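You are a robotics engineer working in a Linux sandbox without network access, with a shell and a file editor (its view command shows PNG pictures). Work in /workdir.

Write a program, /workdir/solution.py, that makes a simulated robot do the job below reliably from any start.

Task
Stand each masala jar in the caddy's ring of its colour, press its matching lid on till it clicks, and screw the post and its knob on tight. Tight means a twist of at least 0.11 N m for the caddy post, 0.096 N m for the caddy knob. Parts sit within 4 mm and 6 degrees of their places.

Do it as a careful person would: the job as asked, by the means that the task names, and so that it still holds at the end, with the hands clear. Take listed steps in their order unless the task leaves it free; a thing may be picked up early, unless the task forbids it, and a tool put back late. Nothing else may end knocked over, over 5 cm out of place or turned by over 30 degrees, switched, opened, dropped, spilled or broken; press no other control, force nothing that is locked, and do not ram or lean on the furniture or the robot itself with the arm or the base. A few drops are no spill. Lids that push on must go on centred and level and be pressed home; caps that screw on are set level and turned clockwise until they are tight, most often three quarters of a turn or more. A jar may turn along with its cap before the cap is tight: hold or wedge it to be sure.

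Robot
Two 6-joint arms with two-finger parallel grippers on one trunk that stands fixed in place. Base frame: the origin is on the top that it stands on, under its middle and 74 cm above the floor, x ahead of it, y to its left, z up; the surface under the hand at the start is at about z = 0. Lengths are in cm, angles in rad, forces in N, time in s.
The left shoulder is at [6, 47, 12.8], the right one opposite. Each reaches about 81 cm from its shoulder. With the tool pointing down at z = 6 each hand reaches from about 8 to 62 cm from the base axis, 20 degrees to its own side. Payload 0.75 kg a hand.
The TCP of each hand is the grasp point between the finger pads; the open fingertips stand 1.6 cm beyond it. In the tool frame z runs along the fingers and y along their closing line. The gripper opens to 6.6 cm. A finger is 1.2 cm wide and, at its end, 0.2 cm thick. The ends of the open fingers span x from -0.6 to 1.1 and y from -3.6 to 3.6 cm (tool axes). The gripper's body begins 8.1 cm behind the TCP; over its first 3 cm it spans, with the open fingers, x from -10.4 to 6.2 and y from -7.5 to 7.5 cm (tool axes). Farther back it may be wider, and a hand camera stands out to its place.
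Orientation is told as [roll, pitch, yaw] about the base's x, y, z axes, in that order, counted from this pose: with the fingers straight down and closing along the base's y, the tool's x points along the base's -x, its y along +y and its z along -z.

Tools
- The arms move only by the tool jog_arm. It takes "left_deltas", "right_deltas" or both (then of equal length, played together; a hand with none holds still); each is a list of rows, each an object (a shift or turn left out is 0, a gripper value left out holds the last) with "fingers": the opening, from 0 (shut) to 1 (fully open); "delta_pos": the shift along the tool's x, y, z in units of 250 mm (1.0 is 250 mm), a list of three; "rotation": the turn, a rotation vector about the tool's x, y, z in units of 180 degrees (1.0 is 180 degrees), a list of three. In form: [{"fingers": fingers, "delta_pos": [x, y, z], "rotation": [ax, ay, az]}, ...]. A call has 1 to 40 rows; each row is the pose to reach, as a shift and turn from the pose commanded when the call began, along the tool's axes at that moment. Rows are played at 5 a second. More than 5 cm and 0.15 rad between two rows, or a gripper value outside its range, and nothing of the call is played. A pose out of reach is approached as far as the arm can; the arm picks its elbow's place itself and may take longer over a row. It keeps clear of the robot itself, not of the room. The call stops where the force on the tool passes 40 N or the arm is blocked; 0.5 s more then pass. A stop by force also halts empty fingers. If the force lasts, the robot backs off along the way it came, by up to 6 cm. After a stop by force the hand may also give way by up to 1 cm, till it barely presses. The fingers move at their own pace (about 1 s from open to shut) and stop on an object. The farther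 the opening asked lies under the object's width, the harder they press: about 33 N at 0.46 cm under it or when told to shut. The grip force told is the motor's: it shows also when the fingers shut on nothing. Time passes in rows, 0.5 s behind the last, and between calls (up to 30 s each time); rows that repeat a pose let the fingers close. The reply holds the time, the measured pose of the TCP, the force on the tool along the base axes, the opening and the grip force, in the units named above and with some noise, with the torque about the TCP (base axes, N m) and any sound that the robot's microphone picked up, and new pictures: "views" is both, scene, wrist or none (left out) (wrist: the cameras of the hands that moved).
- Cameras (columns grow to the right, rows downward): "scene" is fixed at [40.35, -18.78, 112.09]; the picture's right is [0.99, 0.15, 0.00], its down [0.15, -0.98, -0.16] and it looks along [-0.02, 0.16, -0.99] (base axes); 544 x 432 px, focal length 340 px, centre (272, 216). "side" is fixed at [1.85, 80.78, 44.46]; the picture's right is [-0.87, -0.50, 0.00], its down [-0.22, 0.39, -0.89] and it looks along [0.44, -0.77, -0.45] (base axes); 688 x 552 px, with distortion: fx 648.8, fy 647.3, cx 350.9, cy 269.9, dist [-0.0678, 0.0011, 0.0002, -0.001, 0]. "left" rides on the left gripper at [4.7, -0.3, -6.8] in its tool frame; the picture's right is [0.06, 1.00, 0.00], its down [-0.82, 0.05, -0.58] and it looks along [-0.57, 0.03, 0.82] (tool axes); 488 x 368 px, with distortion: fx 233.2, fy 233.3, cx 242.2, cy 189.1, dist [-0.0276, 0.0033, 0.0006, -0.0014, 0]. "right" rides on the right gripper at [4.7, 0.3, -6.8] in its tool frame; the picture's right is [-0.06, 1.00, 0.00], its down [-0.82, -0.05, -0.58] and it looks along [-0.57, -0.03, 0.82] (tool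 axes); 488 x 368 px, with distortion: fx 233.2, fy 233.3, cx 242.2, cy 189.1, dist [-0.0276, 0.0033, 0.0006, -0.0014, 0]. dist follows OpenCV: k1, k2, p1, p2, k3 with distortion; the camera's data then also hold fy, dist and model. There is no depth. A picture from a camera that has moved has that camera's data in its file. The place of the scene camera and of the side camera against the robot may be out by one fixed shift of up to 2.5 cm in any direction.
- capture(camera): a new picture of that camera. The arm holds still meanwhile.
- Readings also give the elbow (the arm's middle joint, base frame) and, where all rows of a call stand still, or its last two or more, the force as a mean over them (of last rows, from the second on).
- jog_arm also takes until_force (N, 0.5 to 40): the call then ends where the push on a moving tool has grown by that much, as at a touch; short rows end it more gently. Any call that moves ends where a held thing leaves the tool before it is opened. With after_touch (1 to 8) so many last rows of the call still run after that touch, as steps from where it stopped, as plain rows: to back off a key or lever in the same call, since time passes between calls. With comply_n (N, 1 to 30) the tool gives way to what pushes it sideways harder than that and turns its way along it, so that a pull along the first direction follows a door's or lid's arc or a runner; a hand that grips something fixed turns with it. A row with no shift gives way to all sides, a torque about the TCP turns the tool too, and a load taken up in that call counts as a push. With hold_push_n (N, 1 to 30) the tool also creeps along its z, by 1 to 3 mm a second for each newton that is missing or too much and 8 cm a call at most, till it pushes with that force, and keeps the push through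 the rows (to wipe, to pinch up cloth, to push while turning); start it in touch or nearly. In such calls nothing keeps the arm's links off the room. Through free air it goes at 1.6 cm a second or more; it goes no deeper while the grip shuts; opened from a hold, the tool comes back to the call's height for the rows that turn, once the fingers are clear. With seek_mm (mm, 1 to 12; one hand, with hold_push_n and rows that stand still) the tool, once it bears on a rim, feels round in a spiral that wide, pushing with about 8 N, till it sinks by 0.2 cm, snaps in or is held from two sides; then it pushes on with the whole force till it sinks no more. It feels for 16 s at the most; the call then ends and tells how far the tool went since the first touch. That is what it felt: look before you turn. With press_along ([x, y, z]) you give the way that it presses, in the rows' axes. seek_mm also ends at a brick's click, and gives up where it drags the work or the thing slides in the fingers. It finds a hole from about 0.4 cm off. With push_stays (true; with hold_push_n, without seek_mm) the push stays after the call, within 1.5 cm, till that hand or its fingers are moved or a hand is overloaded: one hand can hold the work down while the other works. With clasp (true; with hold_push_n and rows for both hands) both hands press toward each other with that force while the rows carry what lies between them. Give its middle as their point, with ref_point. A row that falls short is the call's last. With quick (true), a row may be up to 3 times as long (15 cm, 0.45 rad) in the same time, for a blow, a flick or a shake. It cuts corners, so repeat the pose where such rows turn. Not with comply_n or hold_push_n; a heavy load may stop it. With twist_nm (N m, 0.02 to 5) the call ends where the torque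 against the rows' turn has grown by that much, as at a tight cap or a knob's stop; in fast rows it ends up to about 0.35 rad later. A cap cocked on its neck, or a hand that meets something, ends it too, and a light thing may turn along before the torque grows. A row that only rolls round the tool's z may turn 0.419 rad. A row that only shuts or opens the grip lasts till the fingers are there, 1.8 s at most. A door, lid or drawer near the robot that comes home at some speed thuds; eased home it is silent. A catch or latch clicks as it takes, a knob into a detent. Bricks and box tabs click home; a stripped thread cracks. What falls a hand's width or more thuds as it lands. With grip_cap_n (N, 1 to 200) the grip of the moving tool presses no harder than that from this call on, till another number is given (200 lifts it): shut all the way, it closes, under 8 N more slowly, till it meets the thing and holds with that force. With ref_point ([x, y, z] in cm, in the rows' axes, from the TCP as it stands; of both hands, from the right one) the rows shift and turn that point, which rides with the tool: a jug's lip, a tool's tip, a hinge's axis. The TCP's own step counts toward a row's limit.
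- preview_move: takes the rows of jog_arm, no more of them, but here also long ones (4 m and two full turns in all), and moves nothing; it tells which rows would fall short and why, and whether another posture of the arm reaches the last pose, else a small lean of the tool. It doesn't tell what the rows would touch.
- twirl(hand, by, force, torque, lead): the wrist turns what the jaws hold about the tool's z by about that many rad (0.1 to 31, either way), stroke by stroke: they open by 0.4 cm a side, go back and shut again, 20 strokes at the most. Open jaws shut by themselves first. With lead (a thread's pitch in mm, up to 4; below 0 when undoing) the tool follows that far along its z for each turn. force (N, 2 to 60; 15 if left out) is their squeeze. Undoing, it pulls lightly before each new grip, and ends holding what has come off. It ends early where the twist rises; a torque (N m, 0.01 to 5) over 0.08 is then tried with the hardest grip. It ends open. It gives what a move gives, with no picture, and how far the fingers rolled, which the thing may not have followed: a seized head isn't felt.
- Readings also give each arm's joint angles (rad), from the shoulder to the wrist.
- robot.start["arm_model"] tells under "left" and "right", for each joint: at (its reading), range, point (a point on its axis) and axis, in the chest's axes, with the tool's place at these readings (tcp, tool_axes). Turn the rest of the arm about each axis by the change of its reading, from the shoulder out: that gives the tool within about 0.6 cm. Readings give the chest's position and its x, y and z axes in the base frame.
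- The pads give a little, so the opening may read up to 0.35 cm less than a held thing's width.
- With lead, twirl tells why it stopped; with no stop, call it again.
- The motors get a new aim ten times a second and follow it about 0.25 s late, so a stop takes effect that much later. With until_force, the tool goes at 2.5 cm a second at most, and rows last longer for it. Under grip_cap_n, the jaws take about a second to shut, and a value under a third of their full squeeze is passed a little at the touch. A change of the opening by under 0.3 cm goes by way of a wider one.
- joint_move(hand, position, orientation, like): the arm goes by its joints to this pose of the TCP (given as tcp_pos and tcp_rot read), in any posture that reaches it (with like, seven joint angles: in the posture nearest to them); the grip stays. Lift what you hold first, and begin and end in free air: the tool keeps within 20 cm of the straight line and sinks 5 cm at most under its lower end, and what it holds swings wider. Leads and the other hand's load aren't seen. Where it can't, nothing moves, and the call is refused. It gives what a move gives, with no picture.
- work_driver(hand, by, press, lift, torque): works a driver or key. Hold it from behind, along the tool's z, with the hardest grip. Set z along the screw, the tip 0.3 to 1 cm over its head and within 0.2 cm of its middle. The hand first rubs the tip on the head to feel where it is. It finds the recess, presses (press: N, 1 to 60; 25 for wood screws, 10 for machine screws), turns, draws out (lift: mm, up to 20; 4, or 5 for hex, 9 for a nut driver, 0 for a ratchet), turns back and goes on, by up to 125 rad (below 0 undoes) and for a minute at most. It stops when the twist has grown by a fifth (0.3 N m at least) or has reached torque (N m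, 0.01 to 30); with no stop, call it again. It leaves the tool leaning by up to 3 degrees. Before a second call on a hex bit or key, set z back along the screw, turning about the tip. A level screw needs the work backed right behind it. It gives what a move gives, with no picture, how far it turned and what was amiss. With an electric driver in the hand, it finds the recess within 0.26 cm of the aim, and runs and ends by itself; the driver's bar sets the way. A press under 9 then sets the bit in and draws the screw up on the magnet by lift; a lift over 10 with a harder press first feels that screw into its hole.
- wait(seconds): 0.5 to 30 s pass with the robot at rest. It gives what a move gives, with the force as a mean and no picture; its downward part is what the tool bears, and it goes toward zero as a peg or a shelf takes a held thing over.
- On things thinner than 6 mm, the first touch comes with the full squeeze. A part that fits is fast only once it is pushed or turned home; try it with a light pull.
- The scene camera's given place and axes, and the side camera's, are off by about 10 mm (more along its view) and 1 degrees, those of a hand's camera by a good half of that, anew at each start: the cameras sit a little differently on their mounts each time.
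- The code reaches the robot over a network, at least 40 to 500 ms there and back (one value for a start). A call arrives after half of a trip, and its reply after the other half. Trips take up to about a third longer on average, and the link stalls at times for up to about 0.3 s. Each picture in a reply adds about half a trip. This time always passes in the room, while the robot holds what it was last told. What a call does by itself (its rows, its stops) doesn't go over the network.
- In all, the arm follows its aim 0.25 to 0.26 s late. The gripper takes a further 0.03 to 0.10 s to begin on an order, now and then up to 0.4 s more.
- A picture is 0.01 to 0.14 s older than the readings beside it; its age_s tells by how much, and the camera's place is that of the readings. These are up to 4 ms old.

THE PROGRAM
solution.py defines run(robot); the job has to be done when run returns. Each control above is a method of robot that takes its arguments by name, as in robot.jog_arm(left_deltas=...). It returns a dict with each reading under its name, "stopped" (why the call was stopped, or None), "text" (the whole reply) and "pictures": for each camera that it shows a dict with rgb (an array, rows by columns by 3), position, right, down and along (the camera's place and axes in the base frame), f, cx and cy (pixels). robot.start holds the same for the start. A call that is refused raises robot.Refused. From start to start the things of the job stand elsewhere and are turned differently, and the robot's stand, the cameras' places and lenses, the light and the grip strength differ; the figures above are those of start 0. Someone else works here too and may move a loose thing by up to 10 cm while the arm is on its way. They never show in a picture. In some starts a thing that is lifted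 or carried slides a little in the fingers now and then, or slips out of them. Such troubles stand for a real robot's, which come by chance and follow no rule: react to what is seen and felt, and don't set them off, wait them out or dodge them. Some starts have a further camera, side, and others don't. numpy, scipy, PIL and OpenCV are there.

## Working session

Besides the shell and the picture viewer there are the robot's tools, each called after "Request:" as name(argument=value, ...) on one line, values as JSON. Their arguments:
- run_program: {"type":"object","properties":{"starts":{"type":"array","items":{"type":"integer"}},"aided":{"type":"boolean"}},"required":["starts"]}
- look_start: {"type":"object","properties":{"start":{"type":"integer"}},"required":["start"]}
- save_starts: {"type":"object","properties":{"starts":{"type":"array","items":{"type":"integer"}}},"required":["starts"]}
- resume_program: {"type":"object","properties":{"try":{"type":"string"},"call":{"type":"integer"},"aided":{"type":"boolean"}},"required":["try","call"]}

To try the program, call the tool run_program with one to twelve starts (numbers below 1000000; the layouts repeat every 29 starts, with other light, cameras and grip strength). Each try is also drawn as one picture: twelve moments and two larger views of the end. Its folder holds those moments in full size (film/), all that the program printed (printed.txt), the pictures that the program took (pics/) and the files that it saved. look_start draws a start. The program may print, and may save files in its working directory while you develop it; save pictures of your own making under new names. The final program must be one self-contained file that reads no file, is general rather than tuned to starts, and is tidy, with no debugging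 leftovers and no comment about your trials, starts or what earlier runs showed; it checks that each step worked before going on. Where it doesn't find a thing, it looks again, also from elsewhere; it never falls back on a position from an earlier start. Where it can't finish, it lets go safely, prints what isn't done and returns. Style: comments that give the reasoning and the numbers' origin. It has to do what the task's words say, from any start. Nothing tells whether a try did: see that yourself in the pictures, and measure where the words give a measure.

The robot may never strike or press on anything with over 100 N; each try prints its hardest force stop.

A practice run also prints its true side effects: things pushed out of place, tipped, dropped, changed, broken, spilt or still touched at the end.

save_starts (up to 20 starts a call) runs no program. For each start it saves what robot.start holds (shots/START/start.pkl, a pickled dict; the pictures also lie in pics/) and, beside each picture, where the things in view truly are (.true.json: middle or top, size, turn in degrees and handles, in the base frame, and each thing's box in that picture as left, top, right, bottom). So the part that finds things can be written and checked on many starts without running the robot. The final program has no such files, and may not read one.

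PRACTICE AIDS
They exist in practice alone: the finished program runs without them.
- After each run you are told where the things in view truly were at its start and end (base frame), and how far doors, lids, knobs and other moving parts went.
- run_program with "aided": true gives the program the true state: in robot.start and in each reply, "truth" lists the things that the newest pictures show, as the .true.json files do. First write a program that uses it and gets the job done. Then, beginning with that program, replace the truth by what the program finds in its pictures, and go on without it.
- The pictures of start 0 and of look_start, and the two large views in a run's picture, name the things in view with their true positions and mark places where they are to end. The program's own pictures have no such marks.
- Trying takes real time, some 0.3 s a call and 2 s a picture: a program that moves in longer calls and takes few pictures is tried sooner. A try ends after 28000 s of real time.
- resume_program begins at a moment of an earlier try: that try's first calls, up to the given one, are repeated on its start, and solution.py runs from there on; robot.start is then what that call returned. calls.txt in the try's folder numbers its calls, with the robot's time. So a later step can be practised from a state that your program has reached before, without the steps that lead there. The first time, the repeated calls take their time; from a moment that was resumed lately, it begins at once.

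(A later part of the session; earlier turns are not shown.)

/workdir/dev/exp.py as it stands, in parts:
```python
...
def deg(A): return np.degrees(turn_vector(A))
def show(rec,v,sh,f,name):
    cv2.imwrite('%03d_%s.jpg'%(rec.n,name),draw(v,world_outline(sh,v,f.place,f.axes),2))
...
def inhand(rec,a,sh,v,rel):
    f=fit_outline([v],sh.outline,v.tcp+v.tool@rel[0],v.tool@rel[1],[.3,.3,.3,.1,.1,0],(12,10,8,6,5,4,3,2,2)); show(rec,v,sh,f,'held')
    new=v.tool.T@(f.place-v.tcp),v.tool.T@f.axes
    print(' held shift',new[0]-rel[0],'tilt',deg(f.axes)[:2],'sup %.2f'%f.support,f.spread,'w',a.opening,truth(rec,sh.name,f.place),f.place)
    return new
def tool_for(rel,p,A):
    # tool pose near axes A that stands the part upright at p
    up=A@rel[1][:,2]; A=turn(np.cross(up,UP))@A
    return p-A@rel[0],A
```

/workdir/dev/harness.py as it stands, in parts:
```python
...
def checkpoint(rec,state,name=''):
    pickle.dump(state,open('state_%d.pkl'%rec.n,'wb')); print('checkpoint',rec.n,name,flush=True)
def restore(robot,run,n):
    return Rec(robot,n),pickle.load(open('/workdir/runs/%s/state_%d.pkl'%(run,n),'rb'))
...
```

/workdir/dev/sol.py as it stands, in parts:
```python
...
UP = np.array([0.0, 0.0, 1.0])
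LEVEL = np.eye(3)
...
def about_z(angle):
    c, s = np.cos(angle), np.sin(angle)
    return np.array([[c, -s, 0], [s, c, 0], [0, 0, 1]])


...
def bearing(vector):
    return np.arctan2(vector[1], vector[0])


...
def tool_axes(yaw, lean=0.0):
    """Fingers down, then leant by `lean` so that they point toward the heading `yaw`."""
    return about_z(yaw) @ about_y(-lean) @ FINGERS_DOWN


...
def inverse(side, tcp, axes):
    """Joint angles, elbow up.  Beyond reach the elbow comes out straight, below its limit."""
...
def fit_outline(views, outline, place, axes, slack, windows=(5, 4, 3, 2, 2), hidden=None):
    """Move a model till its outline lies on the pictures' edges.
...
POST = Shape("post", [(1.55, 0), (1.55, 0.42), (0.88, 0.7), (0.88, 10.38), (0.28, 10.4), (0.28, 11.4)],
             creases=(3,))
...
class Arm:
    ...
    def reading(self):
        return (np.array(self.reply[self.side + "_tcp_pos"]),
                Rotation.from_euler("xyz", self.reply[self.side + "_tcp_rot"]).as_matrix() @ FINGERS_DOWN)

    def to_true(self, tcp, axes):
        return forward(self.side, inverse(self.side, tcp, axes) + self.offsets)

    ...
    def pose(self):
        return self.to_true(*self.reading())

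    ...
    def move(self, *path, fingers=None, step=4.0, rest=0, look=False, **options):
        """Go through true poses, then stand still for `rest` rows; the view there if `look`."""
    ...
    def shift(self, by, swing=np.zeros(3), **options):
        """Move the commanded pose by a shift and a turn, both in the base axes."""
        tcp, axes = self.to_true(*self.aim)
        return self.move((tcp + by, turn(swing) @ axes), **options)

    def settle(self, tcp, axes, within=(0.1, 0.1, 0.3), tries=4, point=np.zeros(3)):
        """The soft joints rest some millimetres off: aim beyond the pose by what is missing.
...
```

View /workdir/tmp/a.png

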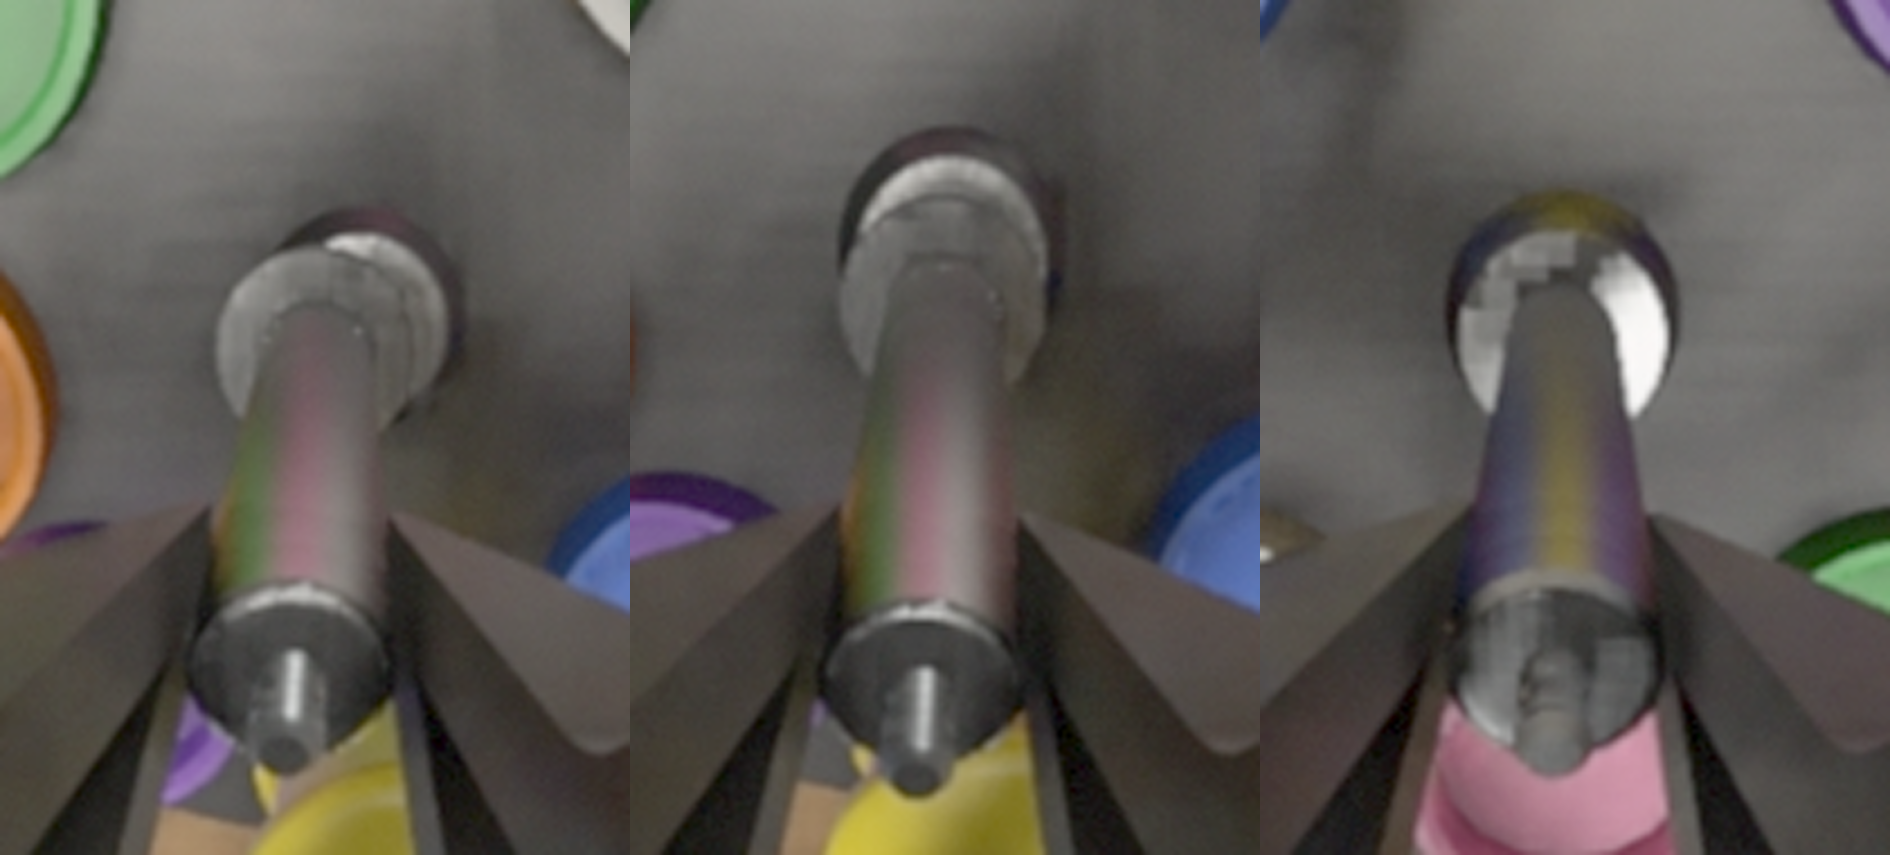

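View /workdir/runs/009_start0/film.png

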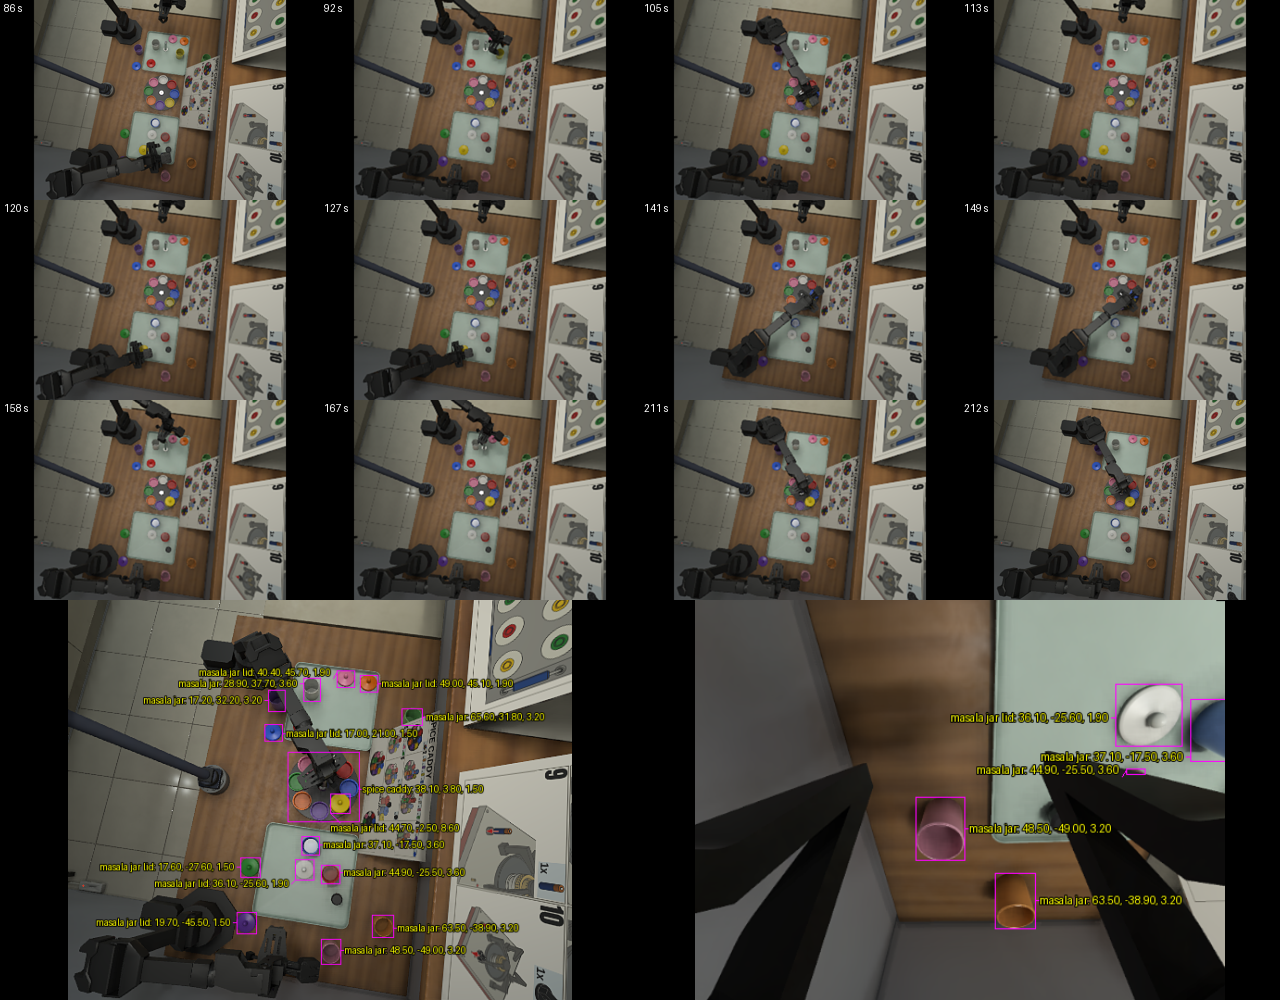

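```bash
cd /workdir; cat > solution.py <<'E'
import sys; sys.path.insert(0,'/workdir/dev')
from exp import *
def run(robot):
    rec,(arms,rel,c)=restore(robot,'009_start0',79); L,R=arms['left'],arms['right']; L.robot=R.robot=rec; a=L
    def foot(): p,B=a.pose; return p+B@rel[0]-c
    def say(t): print(t,'foot',foot(),'q6 %.2f'%inverse('left',*a.reading())[5],'F',a.reply.get('left_mean force',a.reply['left_force']),'T',a.reply['left_ft_torque'],'w',a.opening,a.reply['stopped'] or '',[l for l in a.reply['text'].split('\n') if 'heard' in l] or '')
    a.shift(.8*UP)
    def roll(by,dz=0,**k):
        t,A=a.to_true(*a.aim); n=int(abs(by)/.3)+1
        return a.move(*[(t+dz*UP*i/n,A@about_z(by*i/n)) for i in range(1,n+1)],**k)
    v=roll(-2.6,look=True); rel=inhand(rec,a,POST,v,rel); say('back')
    A=a.pose[1]; print('over',a.settle(*tool_for(rel,c+3.7*UP,A),(.05,.05,.2),6,rel[0]))
    checkpoint(rec,(arms,rel,c))
    for i in range(3):
        a.shift(-.3*UP,step=.3); say('down')
    for i in range(13):
        roll(.4,-.12); say('roll')
    v=a.move(look=True); inhand(rec,a,POST,v,rel)
    checkpoint(rec,(arms,rel,c))
E
```

```text
(no output)
```

Request:
resume_program(try="009_start0", call=79, aided=true)

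```text
start 0: the program ran to its end; ended at 213 s after 24 calls; force stops 0; side effects: sc post is still touched; picture: runs/010_start0/film.png
truly, at the start (base frame, cm): spice caddy middle [38.1, 3.8, 1.5], turned -89.0 degrees; masala jar middle [37.1, -17.5, 3.6], turned -90.0 degrees; masala jar middle [46.9, 33.1, 3.6], turned -50.0 degrees; masala jar middle [17.2, 32.2, 3.2], turned -63.0 degrees; masala jar middle [63.5, -38.9, 3.2], turned 54.0 degrees; masala jar middle [65.6, 31.8, 3.2], turned -177.0 degrees; masala jar middle [48.5, -49.0, 3.2], turned 138.0 degrees; masala jar middle [28.9, 37.7, 3.6], turned -28.0 degrees; masala jar middle [44.9, -25.5, 3.6], turned 73.0 degrees; masala jar lid middle [17.0, 21.0, 1.5], turned 1.0 degrees; masala jar lid middle [32.1, -36.3, 1.9], turned 77.0 degrees; masala jar lid middle [19.7, -45.5, 1.5], turned 85.0 degrees; masala jar lid middle [49.0, 45.1, 1.9], turned 18.0 degrees; masala jar lid middle [17.6, -27.6, 1.5], turned -98.0 degrees; masala jar lid middle [40.4, 45.7, 1.9], turned 92.0 degrees; masala jar lid middle [36.1, -25.6, 1.9], turned -10.0 degrees
truly, at the end (base frame, cm): spice caddy middle [38.1, 3.8, 1.5], turned -89.0 degrees; masala jar middle [37.1, -17.5, 3.6], turned -90.0 degrees; masala jar middle [44.6, -2.3, 4.4], turned -82.0 degrees; masala jar middle [17.2, 32.2, 3.2], turned -63.0 degrees; masala jar middle [63.5, -38.9, 3.2], turned 54.0 degrees; masala jar middle [65.6, 31.8, 3.2], turned -177.0 degrees; masala jar middle [48.5, -49.0, 3.2], turned 138.0 degrees; masala jar middle [28.9, 37.7, 3.6], turned -28.0 degrees; masala jar middle [44.9, -25.5, 3.6], turned 73.0 degrees; masala jar lid middle [17.0, 21.0, 1.5], turned 1.0 degrees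; masala jar lid middle [44.6, -2.3, 8.6], turned 105.0 degrees; masala jar lid middle [19.7, -45.5, 1.5], turned 85.0 degrees; masala jar lid middle [49.0, 45.1, 1.9], turned 18.0 degrees; masala jar lid middle [17.6, -27.6, 1.5], turned -98.0 degrees; masala jar lid middle [40.4, 45.7, 1.9], turned 92.0 degrees; masala jar lid middle [36.1, -25.6, 1.9], turned -10.0 degrees
 held shift [-0.121 -0.075 -0.004] tilt [0.494 1.547] sup 0.86 [0.007 0.012 0.042 0.002 0.001 0.   ] w 1.65 None [37.734  3.936  4.162]
back foot [-0.023 -0.449  4.174] q6 -2.56 F [-4.78, 5.85, -3.25] T [-0.12, -0.05, 0.01] w 1.65  
over [ 0.017 -0.021  0.061]
checkpoint 86 
down foot [ 0.076 -0.087  3.586] q6 -2.56 F [7.6, -9.5, 1.0] T [0.14, 0.02, 0.02] w 1.65  
down foot [ 0.045 -0.055  3.354] q6 -2.56 F [6.8, -9.2, -0.5] T [0.11, 0.04, 0.0] w 1.65  
down foot [ 0.086 -0.094  3.233] q6 -2.56 F [6.4, -8.5, 2.5] T [0.15, 0.05, 0.01] w 1.65  
roll foot [-0.027 -0.154  3.238] q6 -2.17 F [5.8, -8.1, 2.4] T [0.1, 0.1, -0.02] w 1.65  
roll foot [-0.091 -0.15   3.247] q6 -1.77 F [4.6, -7.5, 1.9] T [0.18, 0.06, 0.01] w 1.65  
roll foot [-0.046 -0.148  3.216] q6 -1.38 F [1.2, -2.6, -0.7] T [-0.08, 0.0, 0.0] w 1.65  
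roll foot [-0.034 -0.118  3.215] q6 -0.97 F [4.4, -6.2, 2.6] T [0.05, 0.08, 0.02] w 1.65  
roll foot [ 0.028 -0.15   3.213] q6 -0.57 F [3.4, -6.3, 3.2] T [0.18, 0.11, -0.01] w 1.65  
roll foot [ 0.087 -0.037  3.165] q6 -0.17 F [0.2, -0.2, -0.9] T [0.11, -0.03, -0.01] w 1.65  
roll foot [ 0.103 -0.117  2.813] q6 0.23 F [0.5, -0.1, -1.4] T [-0.11, -0.14, 0.03] w 1.65  
roll foot [ 0.056 -0.069  2.696] q6 0.63 F [-1.0, 1.9, -3.6] T [-0.15, -0.21, -0.03] w 1.65  
roll foot [ 0.032 -0.062  2.648] q6 1.03 F [3.3, -4.9, 0.3] T [0.0, 0.05, 0.01] w 1.65  
roll foot [ 0.054 -0.081  2.469] q6 1.43 F [1.6, -4.4, -1.1] T [0.04, 0.09, -0.01] w 1.65  
roll foot [ 0.023 -0.081  2.48 ] q6 1.83 F [-0.2, -0.5, -0.8] T [0.08, 0.16, 0.0] w 1.65  
roll foot [ 0.093 -0.224  2.337] q6 2.23 F [0.9, -0.9, -1.8] T [-0.06, -0.1, 0.04] w 1.65  
roll foot [ 0.081 -0.243  2.325] q6 2.63 F [2.7, -3.7, 4.4] T [0.08, 0.05, 0.04] w 1.65  
 held shift [-0.17  -0.215  0.018] tilt [ 0.216 -0.752] sup 0.72 [0.012 0.009 0.045 0.001 0.002 0.   ] w 1.65 None [37.761  4.404  2.29 ]
checkpoint 103
```

```bash
cd /workdir; cat > solution.py <<'E'
import sys; sys.path.insert(0,'/workdir/dev')
from exp import *
def run(robot):
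    rec,(arms,rel,c)=restore(robot,'010_start0',103); L,R=arms['left'],arms['right']; L.robot=R.robot=rec; a=L
    def foot(): p,B=a.pose; return p+B@rel[0]-c
    def say(t): print(t,'tcp',a.pose[0]-c,'q6 %.2f'%inverse('left',*a.reading())[5],'aim %.2f'%inverse('left',*a.aim)[5],'F',a.reply.get('left_mean force',a.reply['left_force']),'T',a.reply['left_ft_torque'],'w',a.opening,a.reply['stopped'] or '',[l for l in a.reply['text'].split('\n') if 'heard' in l] or '')
    def roll(by,dz=0,**k):
        t,A=a.to_true(*a.aim); n=int(abs(by)/.3)+1
        return a.move(*[(t+dz*UP*i/n,A@about_z(by*i/n)) for i in range(1,n+1)],**k)
    def see(v):
        f=fit_outline([v],POST.outline,c+1.9*UP,LEVEL,[.1,.1,.3,.03,.03,0]); show(rec,v,POST,f,'post'); print('post',f.place-c,deg(f.axes),f.support)
    for k in range(3):
        a.move(fingers=2.8); see(a.move(look=True)); a.shift(.2*UP)
        see(roll(-2.4-inverse('left',*a.aim)[5],look=True)); say('back'); print(a.settle(c*[1,1,0]+a.pose[0][2]*UP,tool_axes(bearing(-a.pose[1][:,0])),(.07,.07,1)))
        a.move(fingers=0); say('shut')
        for i in range(12):
            roll(.4); say('roll')
            if abs(a.reply['left_ft_torque'][2])>.17: break
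        else: continue
        break
    checkpoint(rec,(arms,rel,c))
    a.move(fingers=2.8); see(a.move(look=True))
E
```

```text
(no output)
```

Request:
resume_program(try="010_start0", call=103, aided=true)

```text
start 0: the program crashed; ended at 217 s after 4 calls; force stops 0; side effects: none; picture: runs/011_start0/film.png
truly, at the start (base frame, cm): spice caddy middle [38.1, 3.8, 1.5], turned -89.0 degrees; masala jar middle [37.1, -17.5, 3.6], turned -90.0 degrees; masala jar middle [46.9, 33.1, 3.6], turned -50.0 degrees; masala jar middle [17.2, 32.2, 3.2], turned -63.0 degrees; masala jar middle [63.5, -38.9, 3.2], turned 54.0 degrees; masala jar middle [65.6, 31.8, 3.2], turned -177.0 degrees; masala jar middle [48.5, -49.0, 3.2], turned 138.0 degrees; masala jar middle [28.9, 37.7, 3.6], turned -28.0 degrees; masala jar middle [44.9, -25.5, 3.6], turned 73.0 degrees; masala jar lid middle [17.0, 21.0, 1.5], turned 1.0 degrees; masala jar lid middle [32.1, -36.3, 1.9], turned 77.0 degrees; masala jar lid middle [19.7, -45.5, 1.5], turned 85.0 degrees; masala jar lid middle [49.0, 45.1, 1.9], turned 18.0 degrees; masala jar lid middle [17.6, -27.6, 1.5], turned -98.0 degrees; masala jar lid middle [40.4, 45.7, 1.9], turned 92.0 degrees; masala jar lid middle [36.1, -25.6, 1.9], turned -10.0 degrees
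truly, at the end (base frame, cm): spice caddy middle [38.1, 3.9, 1.5], turned -88.0 degrees; masala jar middle [37.1, -17.5, 3.6], turned -90.0 degrees; masala jar middle [44.6, -2.2, 4.4], turned -82.0 degrees; masala jar middle [17.2, 32.2, 3.2], turned -63.0 degrees; masala jar middle [63.5, -38.9, 3.2], turned 54.0 degrees; masala jar middle [65.6, 31.8, 3.2], turned -177.0 degrees; masala jar middle [48.5, -49.0, 3.2], turned 138.0 degrees; masala jar middle [28.9, 37.7, 3.6], turned -28.0 degrees; masala jar middle [44.9, -25.5, 3.6], turned 73.0 degrees; masala jar lid middle [17.0, 21.0, 1.5], turned 1.0 degrees; masala jar lid middle [44.6, -2.2, 8.6], turned 105.0 degrees; masala jar lid middle [19.7, -45.5, 1.5], turned 85.0 degrees; masala jar lid middle [49.0, 45.1, 1.9], turned 18.0 degrees; masala jar lid middle [17.6, -27.6, 1.5], turned -98.0 degrees; masala jar lid middle [40.4, 45.7, 1.9], turned 92.0 degrees; masala jar lid middle [36.1, -25.6, 1.9], turned -10.0 degrees
post [0.007 0.085 2.156] [ 0.357 -0.036 -0.   ] 0.7333333333333333
Traceback (most recent call last):
  File "solution.py", line 14, in run
    see(roll(-2.4-inverse('left',*a.aim)[5],look=True)); say('back'); print(a.settle(c*[1,1,0]+a.pose[0][2]*UP,tool_axes(bearing(-a.pose[1][:,0])),(.07,.07,1)))
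        ~~~~^^^^^^^^^^^^^^^^^^^^^^^^^^^^^^^^^^^^^^^^^^
  File "solution.py", line 9, in roll
    return a.move(*[(t+dz*UP*i/n,A@about_z(by*i/n)) for i in range(1,n+1)],**k)
           ~~~~~~^^^^^^^^^^^^^^^^^^^^^^^^^^^^^^^^^^^^^^^^^^^^^^^^^^^^^^^^^^^^^^
  File "/workdir/dev/sol.py", line 490, in move
    self.reply = self.robot.jog_arm(**{self.side + "_deltas": rows + rows[-1:] * rest}, **options)
                 ~~~~~~~~~~~~~~~~~~^^^^^^^^^^^^^^^^^^^^^^^^^^^^^^^^^^^^^^^^^^^^^^^^^^^^^^^^^^^^^^^
  File "/workdir/dev/harness.py", line 19, in call
    s.n+=1; r=f(**kw); s.dump(name,kw,r); s.truth=r.get('truth') or s.truth; return r
              ~^^^^^^
Refused: the rows must be a list of 1 to 40 entries
```

```bash
cd /workdir; sed -i 's/n=int(abs(by)\/.3)+1/n=int(abs(by)\/.139)+1/' solution.py
```

```text
(no output)
```

Request:
resume_program(try="010_start0", call=103, aided=true)

```text
start 0: the program ran to its end; ended at 309 s after 55 calls; force stops 0; side effects: none; picture: runs/012_start0/film.png
truly, at the start (base frame, cm): spice caddy middle [38.1, 3.8, 1.5], turned -89.0 degrees; masala jar middle [37.1, -17.5, 3.6], turned -90.0 degrees; masala jar middle [46.9, 33.1, 3.6], turned -50.0 degrees; masala jar middle [17.2, 32.2, 3.2], turned -63.0 degrees; masala jar middle [63.5, -38.9, 3.2], turned 54.0 degrees; masala jar middle [65.6, 31.8, 3.2], turned -177.0 degrees; masala jar middle [48.5, -49.0, 3.2], turned 138.0 degrees; masala jar middle [28.9, 37.7, 3.6], turned -28.0 degrees; masala jar middle [44.9, -25.5, 3.6], turned 73.0 degrees; masala jar lid middle [17.0, 21.0, 1.5], turned 1.0 degrees; masala jar lid middle [32.1, -36.3, 1.9], turned 77.0 degrees; masala jar lid middle [19.7, -45.5, 1.5], turned 85.0 degrees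; masala jar lid middle [49.0, 45.1, 1.9], turned 18.0 degrees; masala jar lid middle [17.6, -27.6, 1.5], turned -98.0 degrees; masala jar lid middle [40.4, 45.7, 1.9], turned 92.0 degrees; masala jar lid middle [36.1, -25.6, 1.9], turned -10.0 degrees
truly, at the end (base frame, cm): spice caddy middle [38.1, 3.9, 1.5], turned -88.0 degrees; masala jar middle [37.1, -17.5, 3.6], turned -90.0 degrees; masala jar middle [44.6, -2.2, 4.4], turned -82.0 degrees; masala jar middle [17.2, 32.2, 3.2], turned -63.0 degrees; masala jar middle [63.5, -38.9, 3.2], turned 54.0 degrees; masala jar middle [65.6, 31.8, 3.2], turned -177.0 degrees; masala jar middle [48.5, -49.0, 3.2], turned 138.0 degrees; masala jar middle [28.9, 37.7, 3.6], turned -28.0 degrees; masala jar middle [44.9, -25.5, 3.6], turned 73.0 degrees; masala jar lid middle [17.0, 21.0, 1.5], turned 1.0 degrees; masala jar lid middle [44.6, -2.2, 8.6], turned 105.0 degrees; masala jar lid middle [19.7, -45.5, 1.5], turned 85.0 degrees; masala jar lid middle [49.0, 45.1, 1.9], turned 18.0 degrees; masala jar lid middle [17.6, -27.6, 1.5], turned -98.0 degrees; masala jar lid middle [40.4, 45.7, 1.9], turned 92.0 degrees; masala jar lid middle [36.1, -25.6, 1.9], turned -10.0 degrees
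0.81 aim -0.80 F [-4.3, 4.7, 0.9] T [0.11, 0.05, 0.01] w 1.67  
roll tcp [-0.077  0.063 12.528] q6 -0.42 aim -0.40 F [0.2, -0.7, 5.7] T [0.08, 0.09, 0.03] w 1.67  
roll tcp [-0.049  0.103 12.508] q6 -0.02 aim 0.00 F [2.8, -3.5, 7.8] T [0.2, 0.22, 0.01] w 1.67  
roll tcp [-0.019  0.133 12.5  ] q6 0.39 aim 0.40 F [-6.5, 9.5, 1.0] T [-0.11, -0.24, 0.03] w 1.67  
roll tcp [-0.008  0.112 12.492] q6 0.78 aim 0.80 F [-5.2, 7.2, -0.2] T [0.05, 0.16, 0.04] w 1.66  
roll tcp [ 0.032  0.092 12.492] q6 1.18 aim 1.20 F [1.6, -0.4, 3.8] T [0.26, 0.26, 0.0] w 1.66  
roll tcp [ 0.072  0.092 12.491] q6 1.58 aim 1.60 F [-1.6, 1.0, 1.0] T [0.12, 0.04, 0.03] w 1.66  
roll tcp [ 0.082  0.072 12.481] q6 1.98 aim 2.00 F [-1.6, 1.2, 0.1] T [0.29, 0.12, 0.03] w 1.66  
roll tcp [ 0.102  0.002 12.458] q6 2.38 aim 2.40 F [4.1, -4.3, 8.0] T [0.36, 0.11, 0.01] w 1.66  
post [0.019 0.049 2.092] [ 0.113 -0.049 -0.   ] 0.7555555555555555
post [0.052 0.078 2.147] [ 0.596 -0.308 -0.   ] 0.7647058823529411
back tcp [ 0.023 -0.038 12.427] q6 -2.41 aim -2.40 F [1.93, -2.61, 0.25] T [-0.04, -0.08, -0.01] w 2.78  
[-0.023  0.038  0.   ]
shut tcp [-0.027  0.052 12.53 ] q6 -2.41 aim -2.40 F [-2.95, 3.71, -0.52] T [-0.15, -0.08, 0.0] w 1.66  
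roll tcp [-0.008  0.042 12.52 ] q6 -2.02 aim -2.00 F [0.6, -1.8, -0.1] T [0.13, 0.11, 0.01] w 1.66  
roll tcp [-0.008  0.042 12.509] q6 -1.62 aim -1.60 F [-4.6, 5.7, 0.6] T [-0.06, -0.1, 0.01] w 1.66  
roll tcp [ 0.003  0.032 12.509] q6 -1.22 aim -1.20 F [-4.6, 5.4, 0.1] T [0.0, -0.08, 0.02] w 1.66  
roll tcp [ 0.003  0.022 12.5  ] q6 -0.82 aim -0.80 F [-1.2, 3.3, -0.2] T [0.14, 0.11, 0.02] w 1.66  
roll tcp [-0.007  0.022 12.5  ] q6 -0.42 aim -0.40 F [-2.9, 4.7, 0.5] T [0.08, -0.08, 0.04] w 1.66  
roll tcp [ 0.003  0.002 12.49 ] q6 -0.02 aim 0.00 F [-0.8, 0.7, 0.0] T [0.11, -0.02, 0.03] w 1.66  
roll tcp [-0.006  0.002 12.49 ] q6 0.38 aim 0.40 F [-2.1, 3.2, -0.7] T [0.04, -0.08, 0.02] w 1.66  
roll tcp [-0.027  0.002 12.478] q6 0.78 aim 0.80 F [-3.6, 3.3, 0.5] T [-0.09, -0.11, 0.01] w 1.66  
roll tcp [-0.017  0.012 12.501] q6 1.18 aim 1.20 F [-1.9, 2.7, -0.3] T [0.04, 0.01, 0.01] w 1.66  
roll tcp [-0.027  0.022 12.501] q6 1.58 aim 1.60 F [-1.8, 0.6, -0.4] T [0.02, 0.06, 0.05] w 1.66  
roll tcp [-0.036  0.032 12.492] q6 1.98 aim 2.00 F [-4.3, 5.2, 0.6] T [0.02, 0.09, 0.04] w 1.66  
roll tcp [-0.035  0.032 12.484] q6 2.38 aim 2.40 F [-2.1, 3.4, 0.1] T [0.1, 0.16, 0.03] w 1.66  
checkpoint 156 
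post [0.017 0.062 2.024] [ 0.208  0.095 -0.   ] 0.7185185185185186
```

```bash
cd /workdir; ls; ls src dev runs; wc -l src/*.py dev/*.py; cat solution.py
```

```text
dev
pics
runs
shots
solution.py
src
start0
tmp
dev:
__pycache__
build.sh
cal1.py
cal2.py
cal3.py
cal4.py
dv.py
exp.py
fing.py
fing2.py
harness.py
lag.py
lag2.py
lib0.py
mont.py
rect.py
sol.py
t1.py
t2.py
t3.py
t4.py
t5.py
up.py
vis0.py

runs:
003_start0
004_start0
004_start1
005_start0
005_start1
006_start0
007_start0
008_start0
009_start0
010_start0
011_start0
012_start0

src:
a_head.py
b_view.py
c_shape.py
d_arm.py
   98 src/a_head.py
  163 src/b_view.py
  119 src/c_shape.py
  158 src/d_arm.py
   43 dev/cal1.py
   24 dev/cal2.py
   33 dev/cal3.py
   20 dev/cal4.py
   28 dev/dv.py
   35 dev/exp.py
   24 dev/fing.py
   33 dev/fing2.py
   30 dev/harness.py
   18 dev/lag.py
   23 dev/lag2.py
   61 dev/lib0.py
   12 dev/mont.py
   15 dev/rect.py
  538 dev/sol.py
   16 dev/t1.py
   55 dev/t2.py
   10 dev/t3.py
   20 dev/t4.py
   30 dev/t5.py
    6 dev/up.py
   47 dev/vis0.py
 1659 total
import sys; sys.path.insert(0,'/workdir/dev')
from exp import *
def run(robot):
    rec,(arms,rel,c)=restore(robot,'010_start0',103); L,R=arms['left'],arms['right']; L.robot=R.robot=rec; a=L
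    def foot(): p,B=a.pose; return p+B@rel[0]-c
    def say(t): print(t,'tcp',a.pose[0]-c,'q6 %.2f'%inverse('left',*a.reading())[5],'aim %.2f'%inverse('left',*a.aim)[5],'F',a.reply.get('left_mean force',a.reply['left_force']),'T',a.reply['left_ft_torque'],'w',a.opening,a.reply['stopped'] or '',[l for l in a.reply['text'].split('\n') if 'heard' in l] or '')
    def roll(by,dz=0,**k):
        t,A=a.to_true(*a.aim); n=int(abs(by)/.139)+1
        return a.move(*[(t+dz*UP*i/n,A@about_z(by*i/n)) for i in range(1,n+1)],**k)
    def see(v):
        f=fit_outline([v],POST.outline,c+1.9*UP,LEVEL,[.1,.1,.3,.03,.03,0]); show(rec,v,POST,f,'post'); print('post',f.place-c,deg(f.axes),f.support)
    for k in range(3):
        a.move(fingers=2.8); see(a.move(look=True)); a.shift(.2*UP)
        see(roll(-2.4-inverse('left',*a.aim)[5],look=True)); say('back'); print(a.settle(c*[1,1,0]+a.pose[0][2]*UP,tool_axes(bearing(-a.pose[1][:,0])),(.07,.07,1)))
        a.move(fingers=0); say('shut')
        for i in range(12):
            roll(.4); say('roll')
            if abs(a.reply['left_ft_torque'][2])>.17: break
        else: continue
        break
    checkpoint(rec,(arms,rel,c))
    a.move(fingers=2.8); see(a.move(look=True))
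```

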